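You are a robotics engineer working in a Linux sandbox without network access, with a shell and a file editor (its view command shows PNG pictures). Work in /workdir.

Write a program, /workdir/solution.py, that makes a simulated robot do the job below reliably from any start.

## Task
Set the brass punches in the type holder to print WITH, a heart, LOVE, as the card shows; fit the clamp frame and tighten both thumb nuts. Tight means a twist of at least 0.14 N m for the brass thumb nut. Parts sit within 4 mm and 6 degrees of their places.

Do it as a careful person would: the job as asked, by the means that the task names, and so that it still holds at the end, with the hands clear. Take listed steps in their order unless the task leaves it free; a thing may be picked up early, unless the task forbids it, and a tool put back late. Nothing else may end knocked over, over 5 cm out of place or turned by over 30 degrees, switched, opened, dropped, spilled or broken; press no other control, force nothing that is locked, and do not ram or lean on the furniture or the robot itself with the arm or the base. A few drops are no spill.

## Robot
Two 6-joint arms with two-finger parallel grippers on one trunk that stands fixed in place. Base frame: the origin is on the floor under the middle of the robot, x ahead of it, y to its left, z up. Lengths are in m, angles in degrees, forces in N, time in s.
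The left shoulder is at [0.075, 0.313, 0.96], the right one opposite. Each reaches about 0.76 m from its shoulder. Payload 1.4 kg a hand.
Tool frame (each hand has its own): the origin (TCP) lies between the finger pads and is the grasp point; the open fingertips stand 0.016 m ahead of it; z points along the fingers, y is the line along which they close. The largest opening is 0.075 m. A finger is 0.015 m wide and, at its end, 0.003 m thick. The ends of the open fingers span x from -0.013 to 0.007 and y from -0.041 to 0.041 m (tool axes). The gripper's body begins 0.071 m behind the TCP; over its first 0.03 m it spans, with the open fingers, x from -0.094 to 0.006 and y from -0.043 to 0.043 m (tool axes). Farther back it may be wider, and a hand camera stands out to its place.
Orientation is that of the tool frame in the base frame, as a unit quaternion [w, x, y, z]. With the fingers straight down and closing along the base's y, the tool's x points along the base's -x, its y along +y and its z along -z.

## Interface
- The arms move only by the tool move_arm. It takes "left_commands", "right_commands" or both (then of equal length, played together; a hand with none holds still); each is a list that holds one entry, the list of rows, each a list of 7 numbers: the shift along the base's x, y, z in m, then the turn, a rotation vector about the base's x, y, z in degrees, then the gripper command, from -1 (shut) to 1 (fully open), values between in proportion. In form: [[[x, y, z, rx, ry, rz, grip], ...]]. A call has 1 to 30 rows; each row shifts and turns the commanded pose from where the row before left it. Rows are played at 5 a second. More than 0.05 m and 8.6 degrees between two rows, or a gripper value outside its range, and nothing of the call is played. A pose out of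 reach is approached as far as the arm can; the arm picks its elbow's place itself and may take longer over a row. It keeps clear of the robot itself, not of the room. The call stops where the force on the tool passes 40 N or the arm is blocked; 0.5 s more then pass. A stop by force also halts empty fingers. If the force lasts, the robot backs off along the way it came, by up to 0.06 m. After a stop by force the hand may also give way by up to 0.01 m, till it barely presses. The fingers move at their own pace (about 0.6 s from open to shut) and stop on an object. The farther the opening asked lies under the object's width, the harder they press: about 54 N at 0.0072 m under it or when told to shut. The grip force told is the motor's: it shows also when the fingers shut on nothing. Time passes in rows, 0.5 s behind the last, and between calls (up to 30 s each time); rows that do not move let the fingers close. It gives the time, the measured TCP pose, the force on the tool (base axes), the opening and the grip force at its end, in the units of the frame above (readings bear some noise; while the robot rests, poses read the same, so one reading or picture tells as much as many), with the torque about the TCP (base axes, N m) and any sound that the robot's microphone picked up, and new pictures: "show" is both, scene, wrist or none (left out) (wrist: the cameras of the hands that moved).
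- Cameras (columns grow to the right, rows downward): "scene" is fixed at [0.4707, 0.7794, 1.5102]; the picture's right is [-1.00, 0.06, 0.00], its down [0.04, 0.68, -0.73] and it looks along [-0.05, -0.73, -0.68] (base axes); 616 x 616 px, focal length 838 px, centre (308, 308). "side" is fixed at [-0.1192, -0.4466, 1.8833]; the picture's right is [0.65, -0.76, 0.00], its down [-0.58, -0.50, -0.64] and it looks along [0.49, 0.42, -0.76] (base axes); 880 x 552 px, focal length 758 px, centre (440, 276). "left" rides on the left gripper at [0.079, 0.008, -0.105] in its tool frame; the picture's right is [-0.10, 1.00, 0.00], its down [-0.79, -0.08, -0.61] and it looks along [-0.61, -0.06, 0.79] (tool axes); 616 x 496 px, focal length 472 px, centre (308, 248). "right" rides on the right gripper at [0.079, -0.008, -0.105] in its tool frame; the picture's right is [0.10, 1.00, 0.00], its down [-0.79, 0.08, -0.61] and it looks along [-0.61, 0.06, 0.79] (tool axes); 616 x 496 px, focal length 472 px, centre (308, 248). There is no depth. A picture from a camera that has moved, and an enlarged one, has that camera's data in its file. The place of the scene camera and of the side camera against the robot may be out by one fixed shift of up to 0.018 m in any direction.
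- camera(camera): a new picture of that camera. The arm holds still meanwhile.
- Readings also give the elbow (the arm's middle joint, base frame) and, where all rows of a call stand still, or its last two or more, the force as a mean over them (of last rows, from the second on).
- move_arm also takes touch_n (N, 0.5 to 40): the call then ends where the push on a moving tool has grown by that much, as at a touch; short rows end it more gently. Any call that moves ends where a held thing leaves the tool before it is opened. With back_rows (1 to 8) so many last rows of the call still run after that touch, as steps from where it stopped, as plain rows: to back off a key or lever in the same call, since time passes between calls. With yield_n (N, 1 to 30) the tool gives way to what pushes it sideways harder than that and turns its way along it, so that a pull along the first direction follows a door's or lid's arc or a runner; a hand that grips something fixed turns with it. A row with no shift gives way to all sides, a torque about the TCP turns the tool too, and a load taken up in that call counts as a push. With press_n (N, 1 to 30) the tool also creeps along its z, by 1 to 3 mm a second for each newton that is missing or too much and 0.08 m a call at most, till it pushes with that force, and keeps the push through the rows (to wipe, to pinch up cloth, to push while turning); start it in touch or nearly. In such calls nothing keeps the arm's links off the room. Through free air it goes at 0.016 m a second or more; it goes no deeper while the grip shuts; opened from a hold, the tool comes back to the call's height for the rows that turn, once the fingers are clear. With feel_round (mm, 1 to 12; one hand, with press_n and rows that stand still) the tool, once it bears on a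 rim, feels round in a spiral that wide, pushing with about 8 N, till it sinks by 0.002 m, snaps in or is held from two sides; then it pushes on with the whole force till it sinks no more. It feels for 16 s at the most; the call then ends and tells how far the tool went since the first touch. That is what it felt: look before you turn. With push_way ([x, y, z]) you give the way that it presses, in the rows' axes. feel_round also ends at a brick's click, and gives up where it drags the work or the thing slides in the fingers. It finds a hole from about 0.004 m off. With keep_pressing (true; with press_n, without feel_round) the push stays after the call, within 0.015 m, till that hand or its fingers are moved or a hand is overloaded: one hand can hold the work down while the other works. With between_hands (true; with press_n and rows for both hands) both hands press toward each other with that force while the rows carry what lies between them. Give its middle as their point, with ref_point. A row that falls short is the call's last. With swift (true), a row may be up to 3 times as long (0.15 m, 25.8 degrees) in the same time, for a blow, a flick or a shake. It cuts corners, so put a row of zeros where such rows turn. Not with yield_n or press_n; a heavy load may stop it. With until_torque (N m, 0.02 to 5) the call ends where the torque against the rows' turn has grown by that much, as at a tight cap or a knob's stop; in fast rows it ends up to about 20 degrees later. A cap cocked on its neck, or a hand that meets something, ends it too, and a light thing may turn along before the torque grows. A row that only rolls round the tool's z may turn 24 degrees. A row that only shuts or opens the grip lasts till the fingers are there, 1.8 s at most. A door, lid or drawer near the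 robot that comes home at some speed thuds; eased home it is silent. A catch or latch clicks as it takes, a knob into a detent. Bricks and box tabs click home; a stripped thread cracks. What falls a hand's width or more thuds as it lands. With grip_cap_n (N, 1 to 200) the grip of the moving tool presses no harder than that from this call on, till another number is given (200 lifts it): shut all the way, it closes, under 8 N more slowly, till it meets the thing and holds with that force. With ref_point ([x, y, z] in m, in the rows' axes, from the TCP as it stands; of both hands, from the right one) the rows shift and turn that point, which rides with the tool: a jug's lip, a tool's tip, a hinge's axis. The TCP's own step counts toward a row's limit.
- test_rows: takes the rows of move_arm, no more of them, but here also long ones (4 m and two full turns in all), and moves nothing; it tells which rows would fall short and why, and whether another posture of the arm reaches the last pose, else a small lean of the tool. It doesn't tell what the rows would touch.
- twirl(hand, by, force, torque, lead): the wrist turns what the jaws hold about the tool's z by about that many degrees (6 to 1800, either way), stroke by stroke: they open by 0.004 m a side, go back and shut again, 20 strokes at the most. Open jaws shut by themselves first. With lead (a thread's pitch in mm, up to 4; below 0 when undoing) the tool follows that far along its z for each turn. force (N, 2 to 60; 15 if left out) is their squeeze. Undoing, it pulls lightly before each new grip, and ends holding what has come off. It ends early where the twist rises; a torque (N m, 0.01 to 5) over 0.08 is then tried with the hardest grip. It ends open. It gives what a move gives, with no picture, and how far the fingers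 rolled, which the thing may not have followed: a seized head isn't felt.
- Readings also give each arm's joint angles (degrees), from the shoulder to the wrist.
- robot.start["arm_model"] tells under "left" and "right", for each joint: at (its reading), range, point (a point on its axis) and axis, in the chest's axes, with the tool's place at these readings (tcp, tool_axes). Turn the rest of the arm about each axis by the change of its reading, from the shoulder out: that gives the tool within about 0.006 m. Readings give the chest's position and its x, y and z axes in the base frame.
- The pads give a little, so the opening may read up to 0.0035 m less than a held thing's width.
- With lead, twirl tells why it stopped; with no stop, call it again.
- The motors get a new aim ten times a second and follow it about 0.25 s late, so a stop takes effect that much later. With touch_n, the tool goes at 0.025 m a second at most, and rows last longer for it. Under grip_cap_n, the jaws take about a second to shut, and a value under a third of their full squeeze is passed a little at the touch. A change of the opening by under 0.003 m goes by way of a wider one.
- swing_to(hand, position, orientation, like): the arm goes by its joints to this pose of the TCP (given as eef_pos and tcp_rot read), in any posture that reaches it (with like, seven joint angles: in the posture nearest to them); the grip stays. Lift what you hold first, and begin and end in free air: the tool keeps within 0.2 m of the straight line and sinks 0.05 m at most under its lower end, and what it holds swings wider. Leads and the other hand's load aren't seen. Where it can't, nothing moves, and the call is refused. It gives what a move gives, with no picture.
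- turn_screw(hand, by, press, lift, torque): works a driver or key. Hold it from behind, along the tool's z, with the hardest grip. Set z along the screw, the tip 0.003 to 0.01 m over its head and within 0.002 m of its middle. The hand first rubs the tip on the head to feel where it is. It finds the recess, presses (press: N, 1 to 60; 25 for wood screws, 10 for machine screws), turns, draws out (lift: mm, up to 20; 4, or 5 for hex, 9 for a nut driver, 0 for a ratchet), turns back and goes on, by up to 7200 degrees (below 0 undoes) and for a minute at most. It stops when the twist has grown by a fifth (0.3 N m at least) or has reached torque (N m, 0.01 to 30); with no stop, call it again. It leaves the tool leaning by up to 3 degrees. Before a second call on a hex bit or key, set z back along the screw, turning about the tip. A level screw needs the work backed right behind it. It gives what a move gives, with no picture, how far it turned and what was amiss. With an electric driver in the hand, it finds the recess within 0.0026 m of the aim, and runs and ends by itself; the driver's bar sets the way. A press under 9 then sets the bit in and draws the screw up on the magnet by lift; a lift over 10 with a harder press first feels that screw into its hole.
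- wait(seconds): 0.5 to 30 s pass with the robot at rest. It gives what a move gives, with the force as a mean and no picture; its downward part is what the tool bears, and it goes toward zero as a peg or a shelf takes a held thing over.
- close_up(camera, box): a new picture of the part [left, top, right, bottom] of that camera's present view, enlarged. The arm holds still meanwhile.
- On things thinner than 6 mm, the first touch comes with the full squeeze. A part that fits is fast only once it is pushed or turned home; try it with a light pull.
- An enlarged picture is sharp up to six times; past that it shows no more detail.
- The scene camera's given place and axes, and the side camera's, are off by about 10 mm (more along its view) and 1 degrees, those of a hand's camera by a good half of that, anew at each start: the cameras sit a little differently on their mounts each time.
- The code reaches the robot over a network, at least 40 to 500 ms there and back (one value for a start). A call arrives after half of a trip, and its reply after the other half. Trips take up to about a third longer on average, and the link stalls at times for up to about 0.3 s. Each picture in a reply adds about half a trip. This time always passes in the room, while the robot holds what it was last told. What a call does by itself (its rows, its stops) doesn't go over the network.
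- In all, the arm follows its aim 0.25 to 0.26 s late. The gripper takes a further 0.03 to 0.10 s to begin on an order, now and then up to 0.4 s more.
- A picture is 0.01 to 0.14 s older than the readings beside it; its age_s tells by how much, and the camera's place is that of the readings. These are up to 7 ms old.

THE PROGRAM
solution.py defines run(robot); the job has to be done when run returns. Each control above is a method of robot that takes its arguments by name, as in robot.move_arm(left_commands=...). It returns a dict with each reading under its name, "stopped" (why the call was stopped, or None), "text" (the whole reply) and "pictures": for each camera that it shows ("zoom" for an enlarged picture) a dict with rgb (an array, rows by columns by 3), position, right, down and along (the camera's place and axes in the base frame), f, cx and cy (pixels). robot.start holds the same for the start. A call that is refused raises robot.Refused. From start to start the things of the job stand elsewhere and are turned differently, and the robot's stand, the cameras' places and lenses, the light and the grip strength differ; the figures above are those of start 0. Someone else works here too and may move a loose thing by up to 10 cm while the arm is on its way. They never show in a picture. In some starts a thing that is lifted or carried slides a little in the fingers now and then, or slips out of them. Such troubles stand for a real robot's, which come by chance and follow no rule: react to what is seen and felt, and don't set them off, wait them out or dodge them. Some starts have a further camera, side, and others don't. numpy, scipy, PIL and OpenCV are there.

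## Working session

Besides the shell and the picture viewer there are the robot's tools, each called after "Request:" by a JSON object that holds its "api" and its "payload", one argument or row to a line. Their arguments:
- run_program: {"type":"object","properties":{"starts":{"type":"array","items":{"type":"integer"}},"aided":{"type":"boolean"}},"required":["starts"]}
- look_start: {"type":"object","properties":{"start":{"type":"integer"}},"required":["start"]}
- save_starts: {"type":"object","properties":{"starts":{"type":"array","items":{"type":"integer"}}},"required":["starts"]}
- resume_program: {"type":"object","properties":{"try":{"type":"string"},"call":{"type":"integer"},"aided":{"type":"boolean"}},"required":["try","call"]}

Start 0 reads:
t: 0.0
left_eef_pos: [0.2288, 0.4942, 1.0055]
left_tcp_rot: [-0.001, -0.003, 1.0, 0.005]
left_force: [0.7, -0.5, -0.3]
left_moment: [-0.03, 0.01, -0.01]
left_opening: 0.0751
left_grip_force: 0.0
left_joint angles: [-42.1, 3.3, 0.0, 95.4, 80.9, 90.5, -41.9]
left_elbow: [0.0861, 0.3238, 1.224]
right_eef_pos: [0.2629, -0.0746, 0.9787]
right_tcp_rot: [0.001, -0.002, 1.0, 0.005]
right_force: [-0.5, -0.2, 0.4]
right_moment: [0.02, -0.05, 0.02]
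right_opening: 0.0751
right_grip_force: 0.0
right_joint angles: [42.2, 13.2, 0.0, 90.1, 76.3, 89.6, 42.0]
right_elbow: [0.1191, -0.2461, 1.217]
chest position: [0.0001, -0.0, 0.96]
chest axes: [[1.0, 0.0, 0.0], [0.0, 1.0, 0.0], [0.0, 0.0, 1.0]]
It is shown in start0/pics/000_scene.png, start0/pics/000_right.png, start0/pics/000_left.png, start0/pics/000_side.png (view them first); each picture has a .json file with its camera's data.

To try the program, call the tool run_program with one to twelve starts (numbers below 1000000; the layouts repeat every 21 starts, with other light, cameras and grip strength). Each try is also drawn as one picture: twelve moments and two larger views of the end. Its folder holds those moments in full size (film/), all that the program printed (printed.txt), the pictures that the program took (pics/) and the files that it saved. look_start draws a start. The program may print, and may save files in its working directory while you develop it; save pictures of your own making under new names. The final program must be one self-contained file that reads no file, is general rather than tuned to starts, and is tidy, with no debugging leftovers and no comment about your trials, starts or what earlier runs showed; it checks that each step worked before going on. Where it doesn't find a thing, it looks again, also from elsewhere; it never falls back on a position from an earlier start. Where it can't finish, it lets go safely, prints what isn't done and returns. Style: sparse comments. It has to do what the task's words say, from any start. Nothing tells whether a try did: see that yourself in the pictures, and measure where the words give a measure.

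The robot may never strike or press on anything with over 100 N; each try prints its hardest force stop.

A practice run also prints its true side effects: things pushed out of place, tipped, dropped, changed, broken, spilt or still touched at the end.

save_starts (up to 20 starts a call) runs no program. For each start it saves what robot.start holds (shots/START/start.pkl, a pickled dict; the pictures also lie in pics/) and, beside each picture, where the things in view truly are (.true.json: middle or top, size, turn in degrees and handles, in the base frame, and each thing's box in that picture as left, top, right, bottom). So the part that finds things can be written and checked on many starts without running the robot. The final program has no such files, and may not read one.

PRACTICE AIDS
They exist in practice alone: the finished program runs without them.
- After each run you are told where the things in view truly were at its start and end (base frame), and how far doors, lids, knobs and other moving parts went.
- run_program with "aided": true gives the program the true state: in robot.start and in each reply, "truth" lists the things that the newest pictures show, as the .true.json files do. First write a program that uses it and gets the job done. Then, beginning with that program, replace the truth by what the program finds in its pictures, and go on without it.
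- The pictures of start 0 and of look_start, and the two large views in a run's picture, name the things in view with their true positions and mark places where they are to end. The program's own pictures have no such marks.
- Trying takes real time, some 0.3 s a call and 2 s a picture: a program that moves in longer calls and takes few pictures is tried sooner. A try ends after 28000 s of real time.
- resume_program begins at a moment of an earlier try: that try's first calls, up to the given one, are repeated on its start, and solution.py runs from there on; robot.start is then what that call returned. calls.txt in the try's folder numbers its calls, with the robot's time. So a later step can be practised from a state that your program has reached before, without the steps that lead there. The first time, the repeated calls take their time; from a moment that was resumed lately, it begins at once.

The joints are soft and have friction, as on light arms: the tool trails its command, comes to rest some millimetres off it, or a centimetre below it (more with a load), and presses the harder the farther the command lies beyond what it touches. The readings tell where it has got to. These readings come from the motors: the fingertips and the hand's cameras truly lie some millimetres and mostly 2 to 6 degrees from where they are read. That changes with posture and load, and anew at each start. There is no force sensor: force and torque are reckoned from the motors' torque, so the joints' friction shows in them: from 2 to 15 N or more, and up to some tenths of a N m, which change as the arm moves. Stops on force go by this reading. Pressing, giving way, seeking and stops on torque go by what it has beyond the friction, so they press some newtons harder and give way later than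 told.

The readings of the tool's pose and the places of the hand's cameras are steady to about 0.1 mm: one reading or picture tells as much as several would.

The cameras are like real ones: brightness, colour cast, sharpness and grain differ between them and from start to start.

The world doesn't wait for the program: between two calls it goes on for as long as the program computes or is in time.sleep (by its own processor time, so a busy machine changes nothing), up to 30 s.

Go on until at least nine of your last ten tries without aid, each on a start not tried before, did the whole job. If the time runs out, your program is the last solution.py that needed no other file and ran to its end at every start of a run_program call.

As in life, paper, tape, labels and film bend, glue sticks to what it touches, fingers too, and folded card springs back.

```bash
cd /workdir; ls -laR . | head -60; cat start0/pics/*.json; nproc; free -g; python3 -V
```

```text
.:
total 16
drwxr-xr-x  4 agent agent 4096 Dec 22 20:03 .
drwxr-xr-x 22 root  root  4096 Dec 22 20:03 ..
drwxr-xr-x  2 agent agent 4096 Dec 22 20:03 pics
drwxr-xr-x  3 agent agent 4096 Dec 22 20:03 start0

./pics:
total 8
drwxr-xr-x 2 agent agent 4096 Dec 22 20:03 .
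drwxr-xr-x 4 agent agent 4096 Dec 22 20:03 ..

./start0:
total 12
drwxr-xr-x 3 agent agent 4096 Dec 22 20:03 .
drwxr-xr-x 4 agent agent 4096 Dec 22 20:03 ..
drwxr-xr-x 2 agent agent 4096 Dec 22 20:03 pics

./start0/pics:
total 1932
drwxr-xr-x 2 agent agent   4096 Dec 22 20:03 .
drwxr-xr-x 3 agent agent   4096 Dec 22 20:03 ..
-rw-r--r-- 1 agent agent    196 Jan  1  1970 000_left.json
-rw-r--r-- 1 agent agent 379853 Jan  1  1970 000_left.png
-rw-r--r-- 1 agent agent    199 Jan  1  1970 000_right.json
-rw-r--r-- 1 agent agent 364801 Jan  1  1970 000_right.png
-rw-r--r-- 1 agent agent    197 Jan  1  1970 000_scene.json
-rw-r--r-- 1 agent agent 478255 Jan  1  1970 000_scene.png
-rw-r--r-- 1 agent agent    199 Jan  1  1970 000_side.json
-rw-r--r-- 1 agent agent 721872 Jan  1  1970 000_side.png
{"position": [0.1494, 0.5003, 1.1097], "right": [0.0928, 0.9956, 0.0106], "down": [0.7881, -0.08, 0.6103], "along": [0.6085, -0.0483, -0.792], "f": 472.5, "cx": 308.0, "cy": 248.0, "age_s": 0.032}{"position": [0.1829, -0.0835, 1.0834], "right": [-0.1021, 0.9947, 0.0103], "down": [0.7863, 0.0744, 0.6135], "along": [0.6094, 0.0707, -0.7897], "f": 472.5, "cx": 308.0, "cy": 248.0, "age_s": 0.025}{"position": [0.4707, 0.7794, 1.5102], "right": [-0.998, 0.0636, 0.0], "down": [0.0435, 0.6823, -0.7298], "along": [-0.0464, -0.7283, -0.6837], "f": 837.5, "cx": 308.0, "cy": 308.0, "age_s": 0.036}{"position": [-0.1192, -0.4466, 1.8833], "right": [0.6547, -0.7559, 0.0], "down": [-0.5779, -0.5006, -0.6445], "along": [0.4872, 0.422, -0.7646], "f": 758.3, "cx": 440.0, "cy": 276.0, "age_s": 0.032}2
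               total        used        free      shared  buff/cache   available
Mem:               3           0           3           0           0           3
Swap:              0           0           0
Python 3.13.15
```

View /workdir/start0/pics/000_scene.png

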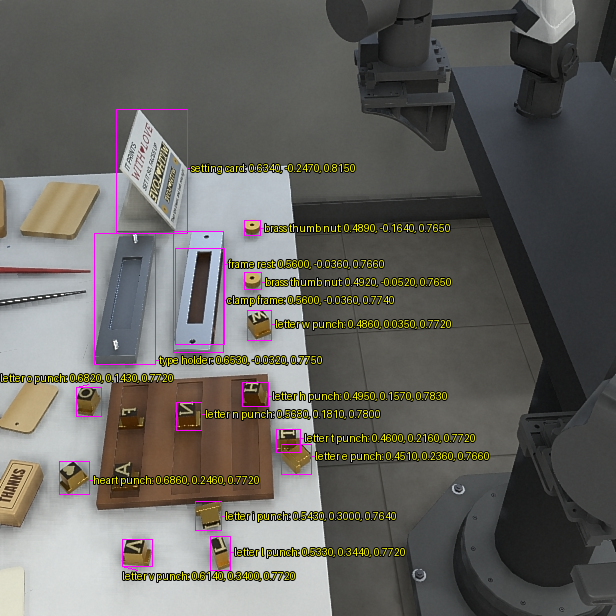

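View /workdir/start0/pics/000_right.png

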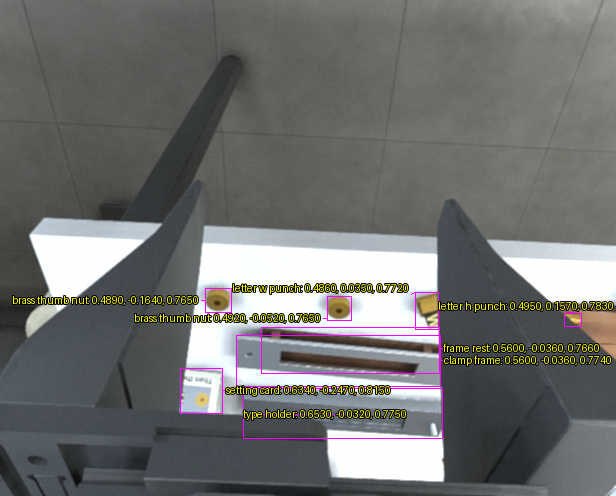

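View /workdir/start0/pics/000_left.png

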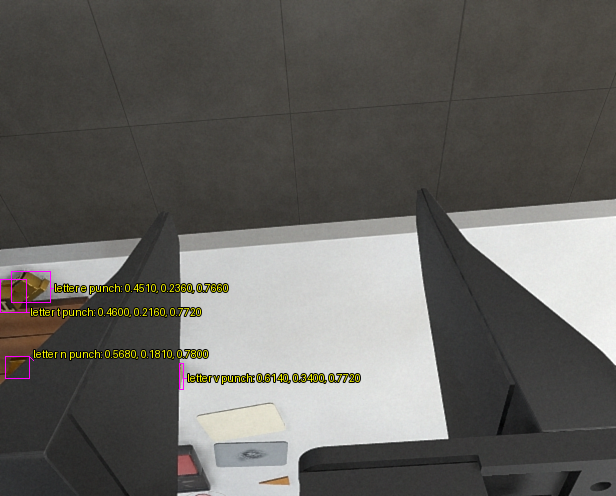

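View /workdir/start0/pics/000_side.png

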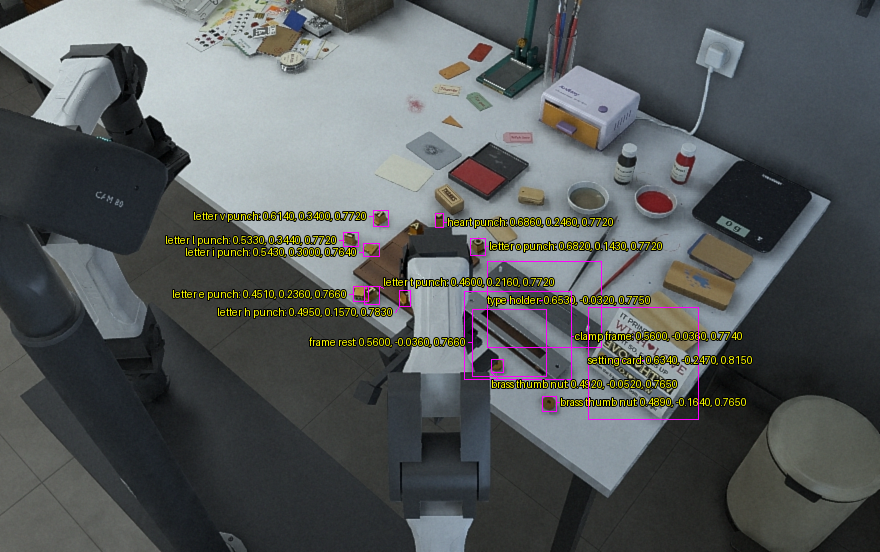

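Request:
{"api": "save_starts", "payload": {
  "starts": [0,1,2,3,4,5,6,7,8,9,10,11,12,13,14,15,16,17,18,19]
}}

```text
shots/0: start.pkl, pics/000_scene.true.json, pics/000_right.true.json, pics/000_left.true.json, pics/000_side.true.json
shots/1: start.pkl, pics/000_scene.true.json, pics/000_right.true.json, pics/000_left.true.json, pics/000_side.true.json
shots/2: start.pkl, pics/000_scene.true.json, pics/000_right.true.json, pics/000_left.true.json, pics/000_side.true.json
shots/3: start.pkl, pics/000_scene.true.json, pics/000_right.true.json, pics/000_left.true.json, pics/000_side.true.json
shots/4: start.pkl, pics/000_scene.true.json, pics/000_right.true.json, pics/000_left.true.json, pics/000_side.true.json
shots/5: start.pkl, pics/000_scene.true.json, pics/000_right.true.json, pics/000_left.true.json, pics/000_side.true.json
shots/6: start.pkl, pics/000_scene.true.json, pics/000_right.true.json, pics/000_left.true.json, pics/000_side.true.json
shots/7: start.pkl, pics/000_scene.true.json, pics/000_right.true.json, pics/000_left.true.json, pics/000_side.true.json
shots/8: start.pkl, pics/000_scene.true.json, pics/000_right.true.json, pics/000_left.true.json, pics/000_side.true.json
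shots/9: start.pkl, pics/000_scene.true.json, pics/000_right.true.json, pics/000_left.true.json, pics/000_side.true.json
shots/10: start.pkl, pics/000_scene.true.json, pics/000_right.true.json, pics/000_left.true.json, pics/000_side.true.json
shots/11: start.pkl, pics/000_scene.true.json, pics/000_right.true.json, pics/000_left.true.json, pics/000_side.true.json
shots/12: start.pkl, pics/000_scene.true.json, pics/000_right.true.json, pics/000_left.true.json, pics/000_side.true.json
shots/13: start.pkl, pics/000_scene.true.json, pics/000_right.true.json, pics/000_left.true.json, pics/000_side.true.json
shots/14: start.pkl, pics/000_scene.true.json, pics/000_right.true.json, pics/000_left.true.json, pics/000_side.true.json
shots/15: start.pkl, pics/000_scene.true.json, pics/000_right.true.json, pics/000_left.true.json, pics/000_side.true.json
shots/16: start.pkl, pics/000_scene.true.json, pics/000_right.true.json, pics/000_left.true.json, pics/000_side.true.json
shots/17: start.pkl, pics/000_scene.true.json, pics/000_right.true.json, pics/000_left.true.json, pics/000_side.true.json
shots/18: start.pkl, pics/000_scene.true.json, pics/000_right.true.json, pics/000_left.true.json, pics/000_side.true.json
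shots/19: start.pkl, pics/000_scene.true.json, pics/000_right.true.json, pics/000_left.true.json, pics/000_side.true.json
```

```bash
cd /workdir; ls shots/0 shots/0/pics; cat shots/0/pics/000_scene.true.json; echo; python3 -c "
import pickle
s=pickle.load(open('shots/0/start.pkl','rb'))
for k,v in s.items():
    if k=='pictures': print(k,{c:list(p.keys()) for c,p in v.items()})
    else: print(k,repr(v))
"; pip list 2>/dev/null
```

```text
shots/0:
pics
start.pkl

shots/0/pics:
000_left.json
000_left.png
000_left.true.json
000_right.json
000_right.png
000_right.true.json
000_scene.json
000_scene.png
000_scene.true.json
000_side.json
000_side.png
000_side.true.json
{"time_s": 0.0, "things": [{"name": "type holder", "centre": [0.653, -0.032, 0.775], "size": [0.226, 0.048, 0.03], "yaw": -92.0, "tilt": 0, "foot_top_z": [0.76, 0.789], "box": [94, 233, 155, 364]}, {"name": "letter w punch", "centre": [0.486, 0.035, 0.772], "size": [0.022, 0.026, 0.024], "yaw": 25.0, "tilt": 0, "foot_top_z": [0.76, 0.784], "box": [247, 310, 271, 340]}, {"name": "letter i punch", "centre": [0.543, 0.3, 0.764], "size": [0.009, 0.026, 0.024], "yaw": 102.0, "tilt": 90, "foot_top_z": [0.76, 0.769], "box": [195, 501, 221, 530]}, {"name": "letter t punch", "centre": [0.46, 0.216, 0.772], "size": [0.014, 0.026, 0.024], "yaw": -91.0, "tilt": 0, "foot_top_z": [0.76, 0.784], "box": [276, 429, 300, 452]}, {"name": "letter h punch", "centre": [0.495, 0.157, 0.783], "size": [0.016, 0.026, 0.024], "yaw": 78.0, "tilt": 9, "foot_top_z": [0.768, 0.797], "box": [242, 382, 268, 406]}, {"name": "heart punch", "centre": [0.686, 0.246, 0.772], "size": [0.016, 0.026, 0.024], "yaw": -48.0, "tilt": 0, "foot_top_z": [0.76, 0.784], "box": [59, 461, 89, 494]}, {"name": "letter l punch", "centre": [0.533, 0.344, 0.772],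 "size": [0.012, 0.026, 0.024], "yaw": -162.0, "tilt": 0, "foot_top_z": [0.76, 0.784], "box": [210, 536, 230, 570]}, {"name": "letter o punch", "centre": [0.682, 0.143, 0.772], "size": [0.018, 0.026, 0.024], "yaw": -15.0, "tilt": 0, "foot_top_z": [0.76, 0.784], "box": [76, 387, 101, 416]}, {"name": "letter v punch", "centre": [0.614, 0.34, 0.772], "size": [0.015, 0.026, 0.024], "yaw": 82.0, "tilt": 0, "foot_top_z": [0.76, 0.784], "box": [122, 539, 152, 566]}, {"name": "letter e punch", "centre": [0.451, 0.236, 0.766], "size": [0.013, 0.026, 0.024], "yaw": -117.0, "tilt": 90, "foot_top_z": [0.76, 0.773], "box": [281, 444, 311, 474]}, {"name": "clamp frame", "centre": [0.56, -0.036, 0.774], "size": [0.226, 0.044, 0.004], "yaw": -94.0, "tilt": 0, "foot_top_z": [0.772, 0.776], "box": [173, 231, 223, 352]}, {"name": "brass thumb nut", "centre": [0.492, -0.052, 0.765], "size": [0.022, 0.021, 0.011], "yaw": 175.0, "tilt": 0, "foot_top_z": [0.76, 0.771], "box": [244, 272, 261, 289]}, {"name": "brass thumb nut", "centre": [0.489, -0.164, 0.765], "size": [0.022, 0.021, 0.011], "yaw": -24.0, "tilt": 0, "foot_top_z": [0.76, 0.771], "box": [244, 220, 260, 235]}, {"name": "frame rest", "centre": [0.56, -0.036, 0.766], "size": [0.18, 0.048, 0.012], "yaw": -94.0, "tilt": 0, "foot_top_z": [0.76, 0.772], "box": [175, 248, 224, 344]}, {"name": "setting card", "centre": [0.634, -0.247, 0.815], "size": [0.15, 0.085, 0.109], "yaw": -95.0, "tilt": 0, "foot_top_z": [0.76, 0.869], "box": [116, 109, 187, 233]}, {"name": "letter n punch", "centre": [0.568, 0.181, 0.78], "size": [0.02, 0.026, 0.024], "yaw": -90.0, "tilt": 0, "foot_top_z": [0.768, 0.792], "box": [176, 402, 201, 430]}]}
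stopped None
text 't: 0.0\nleft_eef_pos: [0.2288, 0.4942, 1.0055]\nleft_tcp_rot: [-0.001, -0.003, 1.0, 0.005]\nleft_force: [0.7, -0.5, -0.3]\nleft_moment: [-0.03, 0.01, -0.01]\nleft_opening: 0.0751\nleft_grip_force: 0.0\nleft_joint angles: [-42.1, 3.3, 0.0, 95.4, 80.9, 90.5, -41.9]\nleft_elbow: [0.0861, 0.3238, 1.224]\nright_eef_pos: [0.2629, -0.0746, 0.9787]\nright_tcp_rot: [0.001, -0.002, 1.0, 0.005]\nright_force: [-0.5, -0.2, 0.4]\nright_moment: [0.02, -0.05, 0.02]\nright_opening: 0.0751\nright_grip_force: 0.0\nright_joint angles: [42.2, 13.2, 0.0, 90.1, 76.3, 89.6, 42.0]\nright_elbow: [0.1191, -0.2461, 1.217]\nchest position: [0.0001, -0.0, 0.96]\nchest axes: [[1.0, 0.0, 0.0], [0.0, 1.0, 0.0], [0.0, 0.0, 1.0]]'
t 0.0
left_eef_pos [0.2288, 0.4942, 1.0055]
left_tcp_rot [-0.001, -0.003, 1.0, 0.005]
left_force [0.7, -0.5, -0.3]
left_moment [-0.03, 0.01, -0.01]
left_opening 0.0751
left_grip_force 0.0
left_joint angles [-42.1, 3.3, 0.0, 95.4, 80.9, 90.5, -41.9]
left_elbow [0.0861, 0.3238, 1.224]
right_eef_pos [0.2629, -0.0746, 0.9787]
right_tcp_rot [0.001, -0.002, 1.0, 0.005]
right_force [-0.5, -0.2, 0.4]
right_moment [0.02, -0.05, 0.02]
right_opening 0.0751
right_grip_force 0.0
right_joint angles [42.2, 13.2, 0.0, 90.1, 76.3, 89.6, 42.0]
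right_elbow [0.1191, -0.2461, 1.217]
chest position [0.0001, -0.0, 0.96]
chest axes [[1.0, 0.0, 0.0], [0.0, 1.0, 0.0], [0.0, 0.0, 1.0]]
pictures {'scene': ['position', 'right', 'down', 'along', 'f', 'cx', 'cy', 'age_s', 'rgb'], 'right': ['position', 'right', 'down', 'along', 'f', 'cx', 'cy', 'age_s', 'rgb'], 'left': ['position', 'right', 'down', 'along', 'f', 'cx', 'cy', 'age_s', 'rgb'], 'side': ['position', 'right', 'down', 'along', 'f', 'cx', 'cy', 'age_s', 'rgb']}
arm_model {'left': {'at': [-42.15, 3.35, 0.0, 95.36, 80.93, 90.51, -41.89], 'range': [[-148.0, 173.0], [-88.0, 118.0], [0.0, 0.0], [2.0, 175.0], [-88.0, 88.0], [2.0, 178.0], [-118.0, 118.0]], 'point': [[0.06, 0.3, -0.0409], [0.0748, 0.3134, 0.0], [0.0748, 0.3134, 0.0], [0.0863, 0.3238, 0.2635], [0.2726, 0.4924, 0.2858], [0.3022, 0.5192, 0.212], [0.2729, 0.4931, 0.1765]], 'axis': [[0.0, 0.0, -1.0], [-0.671, 0.7414, 0.0], [0.0, 0.0, 0.0], [-0.671, 0.7414, 0.0], [-0.671, 0.7414, 0.0], [0.7414, 0.671, 0.0062], [0.0013, -0.0107, 0.9999]], 'slides': [False, False, False, False, False, False, False], 'tcp': [0.2287, 0.4943, 0.0455], 'tool_axes': [[-1.0, -0.0046, 0.0013], [-0.0046, 0.9999, 0.0107], [-0.0013, 0.0107, -0.9999]]}, 'right': {'at': [42.22, 13.21, 0.0, 90.11, 76.25, 89.6, 41.99], 'range': [[-148.0, 173.0], [-88.0, 118.0], [0.0, 0.0], [2.0, 175.0], [-88.0, 88.0], [2.0, 178.0], [-118.0, 118.0]], 'point': [[0.06, -0.3, -0.0409], [0.0748, -0.2865, 0.0], [0.0748, -0.2865, 0.0], [0.1195, -0.246, 0.257], [0.3062, -0.0765, 0.259], [0.3359, -0.0496, 0.1853], [0.3067, -0.0758, 0.1497]], 'axis': [[0.0, 0.0, 1.0], [-0.672, 0.7406, 0.0], [0.0, 0.0, 0.0], [-0.672, 0.7406, 0.0], [-0.672, 0.7406, 0.0], [-0.7405, -0.672, -0.0075], [0.0009, 0.0102, -0.9999]], 'slides': [False, False, False, False, False, False, False], 'tcp':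 [0.2628, -0.0746, 0.0186], 'tool_axes': [[-1.0, -0.0041, -0.0009], [-0.0041, 0.9999, 0.0102], [0.0009, 0.0102, -0.9999]]}}
```

```bash
cd /workdir; cat > tools_list.py <<'E'
import json,glob,sys
for s in range(21):
    th={}
    for f in glob.glob(f'shots/{s}/pics/*.true.json'):
        for t in json.load(open(f))['things']:
            th[(t['name'],tuple(t['centre']))]=t
    print('---',s)
    for k in sorted(th):
        t=th[k]; print('  %-18s'%t['name'],t['centre'],t['size'],t['yaw'],t['tilt'],t['foot_top_z'], {a:b for a,b in t.items() if a not in('name','centre','size','yaw','tilt','foot_top_z','box')})
E
python3 tools_list.py | head -130; python3 -c "import numpy,scipy,cv2,PIL;print(numpy.__version__,scipy.__version__,cv2.__version__,PIL.__version__)"; python3 -c "import matplotlib"; python3 -c "import torch"; python3 -c "import sklearn"; python3 -c "import numba"; which gcc g++ cc; fc-list | head
```

```text
--- 0
  brass thumb nut    [0.489, -0.164, 0.765] [0.022, 0.021, 0.011] -24.0 0 [0.76, 0.771] {}
  brass thumb nut    [0.492, -0.052, 0.765] [0.022, 0.021, 0.011] 175.0 0 [0.76, 0.771] {}
  clamp frame        [0.56, -0.036, 0.774] [0.226, 0.044, 0.004] -94.0 0 [0.772, 0.776] {}
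  frame rest         [0.56, -0.036, 0.766] [0.18, 0.048, 0.012] -94.0 0 [0.76, 0.772] {}
  heart punch        [0.686, 0.246, 0.772] [0.016, 0.026, 0.024] -48.0 0 [0.76, 0.784] {}
  letter e punch     [0.451, 0.236, 0.766] [0.013, 0.026, 0.024] -117.0 90 [0.76, 0.773] {}
  letter h punch     [0.495, 0.157, 0.783] [0.016, 0.026, 0.024] 78.0 9 [0.768, 0.797] {}
  letter i punch     [0.543, 0.3, 0.764] [0.009, 0.026, 0.024] 102.0 90 [0.76, 0.769] {}
  letter l punch     [0.533, 0.344, 0.772] [0.012, 0.026, 0.024] -162.0 0 [0.76, 0.784] {}
  letter n punch     [0.568, 0.181, 0.78] [0.02, 0.026, 0.024] -90.0 0 [0.768, 0.792] {}
  letter o punch     [0.682, 0.143, 0.772] [0.018, 0.026, 0.024] -15.0 0 [0.76, 0.784] {}
  letter t punch     [0.46, 0.216, 0.772] [0.014, 0.026, 0.024] -91.0 0 [0.76, 0.784] {}
  letter v punch     [0.614, 0.34, 0.772] [0.015, 0.026, 0.024] 82.0 0 [0.76, 0.784] {}
  letter w punch     [0.486, 0.035, 0.772] [0.022, 0.026, 0.024] 25.0 0 [0.76, 0.784] {}
  setting card       [0.634, -0.247, 0.815] [0.15, 0.085, 0.109] -95.0 0 [0.76, 0.869] {}
  type holder        [0.653, -0.032, 0.775] [0.226, 0.048, 0.03] -92.0 0 [0.76, 0.789] {}
--- 1
  brass thumb nut    [0.324, -0.345, 0.765] [0.022, 0.021, 0.011] -121.0 0 [0.76, 0.771] {}
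  brass thumb nut    [0.574, -0.041, 0.765] [0.022, 0.021, 0.011] -87.0 0 [0.76, 0.771] {}
  clamp frame        [0.349, -0.13, 0.774] [0.226, 0.044, 0.004] -92.0 0 [0.772, 0.776] {}
  heart punch        [0.455, 0.272, 0.772] [0.016, 0.026, 0.024] 20.0 0 [0.76, 0.784] {}
  letter a punch     [0.48, 0.157, 0.78] [0.018, 0.026, 0.024] -90.0 0 [0.768, 0.792] {}
  letter e punch     [0.434, 0.219, 0.772] [0.013, 0.026, 0.024] 173.0 0 [0.76, 0.784] {}
  letter h punch     [0.417, 0.142, 0.782] [0.016, 0.026, 0.024] 116.0 6 [0.768, 0.795] {}
  letter i punch     [0.298, 0.162, 0.772] [0.009, 0.026, 0.024] -170.0 0 [0.76, 0.784] {}
  letter l punch     [0.332, 0.171, 0.783] [0.012, 0.026, 0.024] 28.0 0 [0.771, 0.795] {}
  letter n punch     [0.418, 0.081, 0.78] [0.02, 0.026, 0.024] -90.0 0 [0.768, 0.792] {}
  letter o punch     [0.376, 0.036, 0.783] [0.018, 0.026, 0.024] 38.0 0 [0.771, 0.795] {}
  letter t punch     [0.502, 0.239, 0.772] [0.014, 0.026, 0.024] 32.0 0 [0.76, 0.784] {}
  letter v punch     [0.297, 0.022, 0.772] [0.015, 0.026, 0.024] 113.0 0 [0.76, 0.784] {}
  letter w punch     [0.338, 0.228, 0.772] [0.022, 0.026, 0.024] -92.0 0 [0.76, 0.784] {}
  type board         [0.418, 0.1, 0.765] [0.164, 0.18, 0.011] -90.0 0 [0.76, 0.771] {}
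  type holder        [0.476, -0.111, 0.775] [0.226, 0.048, 0.03] 76.0 0 [0.76, 0.789] {}
--- 2
  brass thumb nut    [0.421, -0.101, 0.765] [0.022, 0.021, 0.011] -101.0 0 [0.76, 0.771] {}
  brass thumb nut    [0.498, -0.24, 0.765] [0.022, 0.021, 0.011] -164.0 0 [0.76, 0.771] {}
  clamp frame        [0.49, -0.078, 0.774] [0.226, 0.044, 0.004] -94.0 0 [0.772, 0.776] {}
  frame rest         [0.49, -0.078, 0.766] [0.18, 0.048, 0.012] -94.0 0 [0.76, 0.772] {}
  heart punch        [0.43, 0.013, 0.772] [0.016, 0.026, 0.024] 26.0 0 [0.76, 0.784] {}
  letter e punch     [0.596, 0.288, 0.772] [0.013, 0.026, 0.024] -70.0 0 [0.76, 0.784] {}
  letter h punch     [0.434, 0.197, 0.783] [0.016, 0.026, 0.024] -153.0 0 [0.771, 0.795] {}
  letter i punch     [0.516, 0.334, 0.772] [0.009, 0.026, 0.024] 45.0 0 [0.76, 0.784] {}
  letter l punch     [0.546, 0.069, 0.783] [0.012, 0.026, 0.024] 61.0 0 [0.771, 0.795] {}
  letter n punch     [0.522, 0.129, 0.78] [0.02, 0.026, 0.024] -90.0 0 [0.768, 0.792] {}
  letter o punch     [0.637, -0.003, 0.772] [0.018, 0.026, 0.024] 1.0 0 [0.76, 0.784] {}
  letter t punch     [0.489, 0.135, 0.783] [0.014, 0.026, 0.024] -179.0 0 [0.771, 0.795] {}
  letter v punch     [0.417, -0.04, 0.772] [0.015, 0.026, 0.024] 120.0 0 [0.76, 0.784] {}
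  letter w punch     [0.5, 0.245, 0.777] [0.022, 0.026, 0.024] -153.0 39 [0.76, 0.795] {}
  setting card       [0.582, -0.286, 0.815] [0.15, 0.085, 0.109] -89.0 0 [0.76, 0.869] {}
  type holder        [0.568, -0.078, 0.775] [0.226, 0.048, 0.03] -93.0 0 [0.76, 0.789] {}
--- 3
  brass thumb nut    [0.428, -0.191, 0.765] [0.022, 0.021, 0.011] -3.0 0 [0.76, 0.771] {}
  brass thumb nut    [0.501, -0.238, 0.765] [0.022, 0.021, 0.011] 107.0 0 [0.76, 0.771] {}
  clamp frame        [0.508, -0.083, 0.774] [0.226, 0.044, 0.004] -95.0 0 [0.772, 0.776] {}
  frame rest         [0.508, -0.083, 0.766] [0.18, 0.048, 0.012] -95.0 0 [0.76, 0.772] {}
  heart punch        [0.39, 0.057, 0.772] [0.016, 0.026, 0.024] -68.0 0 [0.76, 0.784] {}
  letter e punch     [0.427, -0.023, 0.772] [0.013, 0.026, 0.024] -81.0 0 [0.76, 0.784] {}
  letter h punch     [0.516, 0.314, 0.772] [0.016, 0.026, 0.024] -166.0 0 [0.76, 0.784] {}
  letter i punch     [0.445, -0.084, 0.772] [0.009, 0.026, 0.024] -59.0 0 [0.76, 0.784] {}
  letter l punch     [0.461, 0.34, 0.772] [0.012, 0.026, 0.024] -180.0 0 [0.76, 0.784] {}
  letter n punch     [0.518, 0.131, 0.78] [0.02, 0.026, 0.024] -90.0 0 [0.768, 0.792] {}
  letter o punch     [0.497, 0.174, 0.783] [0.018, 0.026, 0.024] 90.0 0 [0.771, 0.795] {}
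  letter t punch     [0.625, 0.134, 0.772] [0.014, 0.026, 0.024] -11.0 0 [0.76, 0.784] {}
  letter v punch     [0.505, 0.224, 0.783] [0.015, 0.026, 0.024] 161.0 0 [0.771, 0.795] {}
  letter w punch     [0.559, 0.32, 0.772] [0.022, 0.026, 0.024] -2.0 0 [0.76, 0.784] {}
  type board         [0.518, 0.15, 0.765] [0.164, 0.18, 0.011] -90.0 0 [0.76, 0.771] {}
  type holder        [0.598, -0.09, 0.775] [0.226, 0.048, 0.03] 83.0 0 [0.76, 0.789] {}
--- 4
  brass thumb nut    [0.377, -0.357, 0.765] [0.022, 0.021, 0.011] -102.0 0 [0.76, 0.771] {}
  brass thumb nut    [0.458, -0.328, 0.765] [0.022, 0.021, 0.011] 176.0 0 [0.76, 0.771] {}
  clamp frame        [0.44, -0.173, 0.774] [0.226, 0.044, 0.004] -81.0 0 [0.772, 0.776] {}
  frame rest         [0.44, -0.173, 0.766] [0.18, 0.048, 0.012] -81.0 0 [0.76, 0.772] {}
  heart punch        [0.368, 0.175, 0.772] [0.016, 0.026, 0.024] -171.0 0 [0.76, 0.784] {}
  letter e punch     [0.365, -0.031, 0.777] [0.013, 0.026, 0.024] 102.0 35 [0.76, 0.794] {}
  letter h punch     [0.394, 0.055, 0.783] [0.016, 0.026, 0.024] -94.0 10 [0.768, 0.797] {}
  letter i punch     [0.488, 0.07, 0.783] [0.009, 0.026, 0.024] -166.0 0 [0.771, 0.795] {}
  letter l punch     [0.364, 0.224, 0.772] [0.012, 0.026, 0.024] -164.0 0 [0.76, 0.784] {}
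  letter n punch     [0.468, 0.031, 0.78] [0.02, 0.026, 0.024] -90.0 0 [0.768, 0.792] {}
  letter o punch     [0.364, -0.08, 0.772] [0.018, 0.026, 0.024] -24.0 0 [0.76, 0.784] {}
  letter t punch     [0.372, -0.16, 0.772] [0.014, 0.026, 0.024] -25.0 0 [0.76, 0.784] {}
  letter v punch     [0.588, 0.04, 0.772] [0.015, 0.026, 0.024] -51.0 0 [0.76, 0.784] {}
  letter w punch     [0.527, 0.233, 0.772] [0.022, 0.026, 0.024] -75.0 0 [0.76, 0.784] {}
  setting card       [0.544, -0.391, 0.815] [0.15, 0.085, 0.109] -88.0 0 [0.76, 0.869] {}
  type holder        [0.546, -0.178, 0.775] [0.226, 0.048, 0.03] -92.0 0 [0.76, 0.789] {}
--- 5
  brass thumb nut    [0.466, -0.097, 0.765] [0.022, 0.021, 0.011] 149.0 0 [0.76, 0.771] {}
  brass thumb nut    [0.511, -0.262, 0.765] [0.022, 0.021, 0.011] 171.0 0 [0.76, 0.771] {}
  clamp frame        [0.526, -0.114, 0.774] [0.226, 0.044, 0.004] -88.0 0 [0.772, 0.776] {}
  frame rest         [0.526, -0.114, 0.766] [0.18, 0.048, 0.012] -88.0 0 [0.76, 0.772] {}
  heart punch        [0.601, 0.041, 0.783] [0.016, 0.026, 0.024] -178.0 0 [0.771, 0.795] {}
  letter e punch     [0.465, 0.098, 0.766] [0.013, 0.026, 0.024] 179.0 90 [0.76, 0.773] {}
  letter h punch     [0.655, 0.228, 0.772] [0.016, 0.026, 0.024] -157.0 0 [0.76, 0.784] {}
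  letter i punch     [0.689, 0.157, 0.772] [0.009, 0.026, 0.024] -142.0 0 [0.76, 0.784] {}
  letter l punch     [0.533, 0.149, 0.783] [0.012, 0.026, 0.024] -142.0 0 [0.771, 0.795] {}
  letter n punch     [0.568, 0.081, 0.78] [0.02, 0.026, 0.024] -90.0 0 [0.768, 0.792] {}
  letter o punch     [0.589, 0.298, 0.772] [0.018, 0.026, 0.024] 172.0 0 [0.76, 0.784] {}
  letter t punch     [0.441, 0.208, 0.772] [0.014, 0.026, 0.024] 21.0 0 [0.76, 0.784] {}
  letter v punch     [0.465, 0.261, 0.772] [0.015, 0.026, 0.024] -39.0 0 [0.76, 0.784] {}
  letter w punch     [0.555, 0.215, 0.772] [0.022, 0.026, 0.024] -97.0 0 [0.76, 0.784] {}
  setting card       [0.626, -0.335, 0.815] [0.15, 0.085, 0.109] -82.0 0 [0.76, 0.869] {}
  type holder        [0.64, -0.122, 0.775] [0.226, 0.048, 0.03] -104.0 0 [0.76, 0.789] {}
--- 6
  brass thumb nut    [0.407, -0.422, 0.765] [0.022, 0.021, 0.011] -17.0 0 [0.76, 0.771] {}
  brass thumb nut    [0.465, -0.388, 0.765] [0.022, 0.021, 0.011] 32.0 0 [0.76, 0.771] {}
  clamp frame        [0.48, -0.172, 0.774] [0.226, 0.044, 0.004] -90.0 0 [0.772, 0.776] {}
  frame rest         [0.48, -0.172, 0.766] [0.18, 0.048, 0.012] -90.0 0 [0.76, 0.772] {}
  heart punch        [0.582, 0.216, 0.772] [0.016, 0.026, 0.024] -80.0 0 [0.76, 0.784] {}
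  letter e punch     [0.628, -0.148, 0.772] [0.013, 0.026, 0.024] -129.0 0 [0.76, 0.784] {}
  letter h punch     [0.538, -0.016, 0.783] [0.016, 0.026, 0.024] 55.0 0 [0.771, 0.795] {}
  letter i punch     [0.479, 0.146, 0.783] [0.009, 0.026, 0.024] 0.0 0 [0.771, 0.795] {}
  letter l punch     [0.413, 0.035, 0.772] [0.012, 0.026, 0.024] 41.0 0 [0.76, 0.784] {}
  letter o punch     [0.397, 0.089, 0.772] [0.018, 0.026, 0.024] 144.0 0 [0.76, 0.784] {}
  letter t punch     [0.622, -0.017, 0.783] [0.014, 0.026, 0.024] -60.0 0 [0.771, 0.795] {}
  letter v punch     [0.41, -0.038, 0.772] [0.015, 0.026, 0.024] -134.0 0 [0.76, 0.784] {}
  letter w punch     [0.516, 0.204, 0.772] [0.022, 0.026, 0.024] 170.0 0 [0.76, 0.784] {}
  setting card       [0.551, -0.391, 0.815] [0.15, 0.085, 0.109] -90.0 0 [0.76, 0.869] {}
  type holder        [0.552, -0.182, 0.775] [0.226, 0.048, 0.03] -86.0 0 [0.76, 0.789] {}
--- 7
  brass thumb nut    [0.416, -0.093, 0.765] [0.022, 0.021, 0.011] -24.0 0 [0.76, 0.771] {}
  brass thumb nut    [0.431, -0.394, 0.765] [0.022, 0.021, 0.011] -77.0 0 [0.76, 0.771] {}
  clamp frame        [0.483, -0.123, 0.774] [0.226, 0.044, 0.004] -93.0 0 [0.772, 0.776] {}
  frame rest         [0.483, -0.123, 0.766] [0.18, 0.048, 0.012] -93.0 0 [0.76, 0.772] {}
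  heart punch        [0.627, -0.062, 0.772] [0.016, 0.026, 0.024] -153.0 0 [0.76, 0.784] {}
  letter e punch     [0.511, 0.245, 0.772] [0.013, 0.026, 0.024] -156.0 0 [0.76, 0.784] {}
  letter h punch     [0.57, -0.003, 0.768] [0.016, 0.026, 0.024] 114.0 90 [0.76, 0.776] {}
  letter i punch     [0.467, 0.213, 0.772] [0.009, 0.026, 0.024] 75.0 0 [0.76, 0.784] {}
  letter l punch     [0.416, 0.204, 0.766] [0.012, 0.026, 0.024] 94.0 90 [0.76, 0.772] {}
  letter n punch     [0.518, 0.078, 0.78] [0.02, 0.026, 0.024] -89.0 0 [0.768, 0.792] {}
  letter o punch     [0.447, 0.139, 0.782] [0.018, 0.026, 0.024] 54.0 7 [0.768, 0.796] {}
2.3.5 1.16.1 4.12.0 12.3.0Traceback (most recent call last):
  File "/workdir/tools_list.py", line 9, in <module>
    t=th[k]; print('  %-18s'%t['name'],t['centre'],t['size'],t['yaw'],t['tilt'],t['foot_top_z'], {a:b for a,b in t.items() if a not in('name','centre','size','yaw','tilt','foot_top_z','box')})
             ~~~~~^^^^^^^^^^^^^^^^^^^^^^^^^^^^^^^^^^^^^^^^^^^^^^^^^^^^^^^^^^^^^^^^^^^^^^^^^^^^^^^^^^^^^^^^^^^^^^^^^^^^^^^^^^^^^^^^^^^^^^^^^^^^^^^^^^^^^^^^^^^^^^^^^^^^^^^^^^^^^^^^^^^^^^^^^^^^^^
BrokenPipeError: [Errno 32] Broken pipe
Traceback (most recent call last):
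  File "<string>", line 1, in <module>
    import matplotlib
ModuleNotFoundError: No module named 'matplotlib'
Traceback (most recent call last):
  File "<string>", line 1, in <module>
    import torch
ModuleNotFoundError: No module named 'torch'
Traceback (most recent call last):
  File "<string>", line 1, in <module>
    import sklearn
ModuleNotFoundError: No module named 'sklearn'
Traceback (most recent call last):
  File "<string>", line 1, in <module>
    import numba
ModuleNotFoundError: No module named 'numba'
which: no gcc in (/usr/local/sbin:/usr/local/bin:/usr/sbin:/usr/bin:/sbin:/bin)
which: no g++ in (/usr/local/sbin:/usr/local/bin:/usr/sbin:/usr/bin:/sbin:/bin)
which: no cc in (/usr/local/sbin:/usr/local/bin:/usr/sbin:/usr/bin:/sbin:/bin)
bash: fc-list: command not found
```

Request:
{"api": "save_starts", "payload": {
  "starts": [20,21,22,23]
}}

```text
shots/20: start.pkl, pics/000_scene.true.json, pics/000_right.true.json, pics/000_left.true.json, pics/000_side.true.json
shots/21: start.pkl, pics/000_scene.true.json, pics/000_right.true.json, pics/000_left.true.json, pics/000_side.true.json
shots/22: start.pkl, pics/000_scene.true.json, pics/000_right.true.json, pics/000_left.true.json, pics/000_side.true.json
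shots/23: start.pkl, pics/000_scene.true.json, pics/000_right.true.json, pics/000_left.true.json, pics/000_side.true.json
```

```bash
cd /workdir; cat > tools_list.py <<'E'
import json,glob,sys
for s in range(24):
    th={}
    for f in glob.glob(f'shots/{s}/pics/*.true.json'):
        for t in json.load(open(f))['things']:
            th[(t['name'],tuple(t['centre']))]=t
    print('---',s, 'side' if glob.glob(f'shots/{s}/pics/*side.png') else '', 'npunch',sum('punch' in k[0] for k in th))
    o=[]
    for k in sorted(th):
        t=th[k]
        if 'punch' in k[0]:
            if t['tilt']>0: o.append('%s t%d z%.3f'%(k[0].replace('letter ','').replace(' punch',''),t['tilt'],t['foot_top_z'][0]))
        else: o.append('%s %.2f,%.2f,%.3f y%d'%(k[0].split()[-1],*t['centre'],t['yaw']))
    P=[th[k]['centre'] for k in th if 'punch' in k[0]]
    print('   ','; '.join(o)); print('    punch x %.2f..%.2f y %.2f..%.2f'%(min(p[0] for p in P),max(p[0] for p in P),min(p[1] for p in P),max(p[1] for p in P)))
E
python3 tools_list.py; for s in $(seq 0 23); do python3 -c "
import json;d=json.load(open('shots/$s/pics/000_scene.json'));print($s,d['position'],d['along'],d['f'])"; done
```

```text
--- 0 side npunch 10
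    nut 0.49,-0.16,0.765 y-24; nut 0.49,-0.05,0.765 y175; frame 0.56,-0.04,0.774 y-94; rest 0.56,-0.04,0.766 y-94; e t90 z0.760; h t9 z0.768; i t90 z0.760; card 0.63,-0.25,0.815 y-95; holder 0.65,-0.03,0.775 y-92
    punch x 0.45..0.69 y 0.04..0.34
--- 1 side npunch 11
    nut 0.32,-0.34,0.765 y-121; nut 0.57,-0.04,0.765 y-87; frame 0.35,-0.13,0.774 y-92; h t6 z0.768; board 0.42,0.10,0.765 y-90; holder 0.48,-0.11,0.775 y76
    punch x 0.30..0.50 y 0.02..0.27
--- 2 side npunch 10
    nut 0.42,-0.10,0.765 y-101; nut 0.50,-0.24,0.765 y-164; frame 0.49,-0.08,0.774 y-94; rest 0.49,-0.08,0.766 y-94; w t39 z0.760; card 0.58,-0.29,0.815 y-89; holder 0.57,-0.08,0.775 y-93
    punch x 0.42..0.64 y -0.04..0.33
--- 3 side npunch 10
    nut 0.43,-0.19,0.765 y-3; nut 0.50,-0.24,0.765 y107; frame 0.51,-0.08,0.774 y-95; rest 0.51,-0.08,0.766 y-95; board 0.52,0.15,0.765 y-90; holder 0.60,-0.09,0.775 y83
    punch x 0.39..0.62 y -0.08..0.34
--- 4 side npunch 10
    nut 0.38,-0.36,0.765 y-102; nut 0.46,-0.33,0.765 y176; frame 0.44,-0.17,0.774 y-81; rest 0.44,-0.17,0.766 y-81; e t35 z0.760; h t10 z0.768; card 0.54,-0.39,0.815 y-88; holder 0.55,-0.18,0.775 y-92
    punch x 0.36..0.59 y -0.16..0.23
--- 5 side npunch 10
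    nut 0.47,-0.10,0.765 y149; nut 0.51,-0.26,0.765 y171; frame 0.53,-0.11,0.774 y-88; rest 0.53,-0.11,0.766 y-88; e t90 z0.760; card 0.63,-0.34,0.815 y-82; holder 0.64,-0.12,0.775 y-104
    punch x 0.44..0.69 y 0.04..0.30
--- 6 side npunch 9
    nut 0.41,-0.42,0.765 y-17; nut 0.47,-0.39,0.765 y32; frame 0.48,-0.17,0.774 y-90; rest 0.48,-0.17,0.766 y-90; card 0.55,-0.39,0.815 y-90; holder 0.55,-0.18,0.775 y-86
    punch x 0.40..0.63 y -0.15..0.22
--- 7 side npunch 10
    nut 0.42,-0.09,0.765 y-24; nut 0.43,-0.39,0.765 y-77; frame 0.48,-0.12,0.774 y-93; rest 0.48,-0.12,0.766 y-93; h t90 z0.760; l t90 z0.760; o t7 z0.768; card 0.59,-0.34,0.815 y-90; holder 0.56,-0.14,0.775 y-95
    punch x 0.41..0.63 y -0.06..0.24
--- 8 side npunch 10
    nut 0.34,-0.23,0.765 y50; nut 0.55,0.02,0.765 y98; frame 0.38,-0.07,0.774 y-90; rest 0.38,-0.07,0.766 y-90; l t7 z0.768; board 0.42,0.15,0.765 y-90; holder 0.46,-0.08,0.775 y95
    punch x 0.31..0.50 y 0.03..0.35
--- 9 side npunch 11
    nut 0.44,-0.30,0.765 y133; nut 0.50,-0.26,0.765 y-146; frame 0.49,-0.11,0.774 y-91; h t8 z0.768; board 0.50,0.11,0.765 y-88; holder 0.57,-0.13,0.775 y-93
    punch x 0.39..0.64 y -0.12..0.29
--- 10 side npunch 10
    nut 0.37,-0.07,0.765 y-41; nut 0.39,-0.27,0.765 y169; frame 0.44,-0.08,0.774 y-91; rest 0.44,-0.08,0.766 y-91; o t104 z0.755; board 0.47,0.15,0.765 y-90; holder 0.52,-0.07,0.775 y-90
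    punch x 0.34..0.59 y -0.02..0.30
--- 11 side npunch 10
    nut 0.35,0.05,0.765 y58; nut 0.44,-0.18,0.765 y-68; frame 0.47,0.01,0.774 y-87; rest 0.47,0.01,0.766 y-87; heart t90 z0.760; board 0.47,0.25,0.765 y-90; holder 0.55,0.01,0.775 y-91
    punch x 0.35..0.59 y 0.04..0.43
--- 12 side npunch 10
    nut 0.42,-0.26,0.765 y47; nut 0.47,-0.33,0.765 y125; frame 0.48,-0.12,0.774 y-90; rest 0.48,-0.12,0.766 y-90; card 0.59,-0.34,0.815 y-90; holder 0.58,-0.13,0.775 y-90
    punch x 0.39..0.64 y -0.11..0.27
--- 13 side npunch 10
    nut 0.33,-0.34,0.765 y73; nut 0.36,-0.27,0.765 y67; frame 0.39,-0.08,0.774 y-91; rest 0.39,-0.08,0.766 y-91; l t29 z0.760; o t90 z0.760; v t90 z0.760; board 0.41,0.15,0.765 y-94; holder 0.48,-0.08,0.775 y-99
    punch x 0.32..0.54 y 0.03..0.33
--- 14 side npunch 10
    nut 0.39,-0.41,0.765 y92; nut 0.40,-0.35,0.765 y44; frame 0.45,-0.18,0.774 y-91; rest 0.45,-0.18,0.766 y-91; heart t7 z0.768; board 0.47,0.05,0.765 y-90; holder 0.53,-0.16,0.775 y-86
    punch x 0.35..0.58 y -0.14..0.21
--- 15 side npunch 10
    nut 0.42,-0.24,0.765 y38; nut 0.48,-0.36,0.765 y80; frame 0.48,-0.12,0.774 y-88; rest 0.48,-0.12,0.766 y-88; heart t32 z0.760; e t90 z0.760; w t90 z0.760; board 0.52,0.10,0.765 y-90; holder 0.57,-0.12,0.775 y-94
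    punch x 0.40..0.63 y -0.04..0.26
--- 16 side npunch 10
    nut 0.45,-0.22,0.765 y46; nut 0.46,-0.28,0.765 y-153; frame 0.48,-0.03,0.774 y-85; rest 0.48,-0.03,0.766 y-85; board 0.52,0.20,0.765 y-90; holder 0.59,-0.02,0.775 y-88
    punch x 0.41..0.63 y 0.03..0.39
--- 17 side npunch 10
    nut 0.47,-0.42,0.765 y-144; nut 0.51,-0.33,0.765 y8; frame 0.54,-0.17,0.774 y-96; rest 0.54,-0.17,0.766 y-96; v t90 z0.760; card 0.62,-0.40,0.815 y-92; holder 0.64,-0.19,0.775 y-86
    punch x 0.45..0.69 y -0.12..0.20
--- 18 side npunch 10
    nut 0.39,-0.35,0.765 y40; nut 0.58,-0.23,0.765 y-63; frame 0.43,-0.12,0.774 y-90; rest 0.43,-0.12,0.766 y-90; board 0.47,0.10,0.765 y-90; holder 0.53,-0.12,0.775 y-90
    punch x 0.34..0.58 y -0.06..0.28
--- 19 side npunch 10
    nut 0.34,-0.04,0.765 y54; nut 0.42,-0.22,0.765 y26; frame 0.43,-0.02,0.774 y-90; rest 0.43,-0.02,0.766 y-90; heart t90 z0.760; l t32 z0.760; board 0.48,0.20,0.765 y-98; holder 0.53,-0.02,0.775 y-90
    punch x 0.37..0.60 y -0.03..0.33
--- 20 side npunch 10
    nut 0.39,-0.02,0.765 y77; nut 0.40,-0.12,0.765 y-44; frame 0.45,0.01,0.774 y-92; rest 0.45,0.01,0.766 y-92; e t90 z0.760; t t90 z0.760; board 0.47,0.25,0.765 y-90; holder 0.56,0.01,0.775 y-92
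    punch x 0.35..0.59 y 0.14..0.42
--- 21 side npunch 9
    nut 0.49,-0.17,0.765 y-24; nut 0.49,-0.05,0.765 y175; frame 0.56,-0.04,0.774 y-94; e t90 z0.760; h t9 z0.768; i t90 z0.760; card 0.63,-0.25,0.815 y-95; holder 0.65,-0.03,0.775 y-92
    punch x 0.45..0.69 y 0.04..0.34
--- 22 side npunch 10
    nut 0.32,-0.34,0.765 y-121; nut 0.57,-0.04,0.765 y-87; frame 0.35,-0.13,0.774 y-92; rest 0.35,-0.13,0.766 y-92; h t6 z0.768; card 0.49,-0.34,0.815 y-90; holder 0.48,-0.11,0.775 y76
    punch x 0.30..0.50 y 0.02..0.27
--- 23 side npunch 10
    nut 0.42,-0.10,0.765 y-101; nut 0.50,-0.24,0.765 y-164; frame 0.49,-0.08,0.774 y-94; rest 0.49,-0.08,0.766 y-94; w t39 z0.760; card 0.58,-0.29,0.815 y-89; holder 0.57,-0.08,0.775 y-93
    punch x 0.42..0.64 y -0.04..0.33
0 [0.4707, 0.7794, 1.5102] [-0.0464, -0.7283, -0.6837] 837.5
1 [0.9031, 0.132, 1.4906] [-0.6181, -0.2047, -0.759] 626.7
2 [0.9821, -0.2755, 1.5229] [-0.5779, 0.3388, -0.7424] 670.4
3 [0.7705, -0.5786, 1.4052] [-0.3639, 0.6535, -0.6636] 642.1
4 [0.7496, 0.5616, 1.5114] [-0.4332, -0.5712, -0.6971] 707.5
5 [0.9051, -0.395, 1.5858] [-0.4436, 0.4061, -0.7989] 674.2
6 [1.0756, -0.1377, 1.4991] [-0.7261, 0.0332, -0.6868] 654.8
7 [0.5905, 0.5287, 1.6296] [-0.2283, -0.5139, -0.8269] 789.0
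8 [0.6717, -0.4001, 1.5891] [-0.3342, 0.4787, -0.8119] 601.1
9 [0.6119, -0.7326, 1.3572] [-0.1538, 0.7568, -0.6353] 712.7
10 [1.0424, 0.2823, 1.8507] [-0.524, -0.2269, -0.8209] 846.2
11 [0.9084, 0.5254, 1.4128] [-0.6097, -0.4175, -0.6738] 618.3
12 [0.5893, -0.4838, 1.6509] [-0.0926, 0.4659, -0.88] 628.5
13 [0.9588, -0.7863, 1.5435] [-0.4898, 0.6526, -0.5781] 846.2
14 [0.9311, -0.091, 1.6151] [-0.6087, -0.0103, -0.7934] 679.3
15 [0.463, 0.7491, 1.4262] [0.0147, -0.8043, -0.5941] 832.3
16 [0.7016, 0.5081, 1.5768] [-0.3284, -0.4562, -0.827] 729.0
17 [0.3885, 0.7741, 1.3931] [0.1599, -0.8438, -0.5123] 846.2
18 [0.5416, 0.4939, 1.5531] [-0.2228, -0.5, -0.8369] 721.1
19 [0.4626, 0.5822, 1.4837] [-0.175, -0.6, -0.7807] 705.1
20 [0.8133, 0.4209, 1.541] [-0.4687, -0.2746, -0.8396] 561.6
21 [0.1525, -0.4424, 1.6801] [0.3171, 0.5249, -0.7899] 757.0
22 [-0.1767, -0.4825, 1.4608] [0.5866, 0.5022, -0.6354] 600.0
23 [0.9357, 0.2827, 1.6144] [-0.5146, -0.2826, -0.8095] 715.7
```

```bash
cd /workdir; mkdir -p v; python3 -c "
from PIL import Image
for g in range(2):
    W=Image.new('RGB',(616*3,616*2))
    for i in range(6):
        W.paste(Image.open(f'shots/{g*6+i}/pics/000_scene.png'),((i%3)*616,(i//3)*616))
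    W.save(f'v/scenes{g}.png')
"
```

```text
(no output)
```

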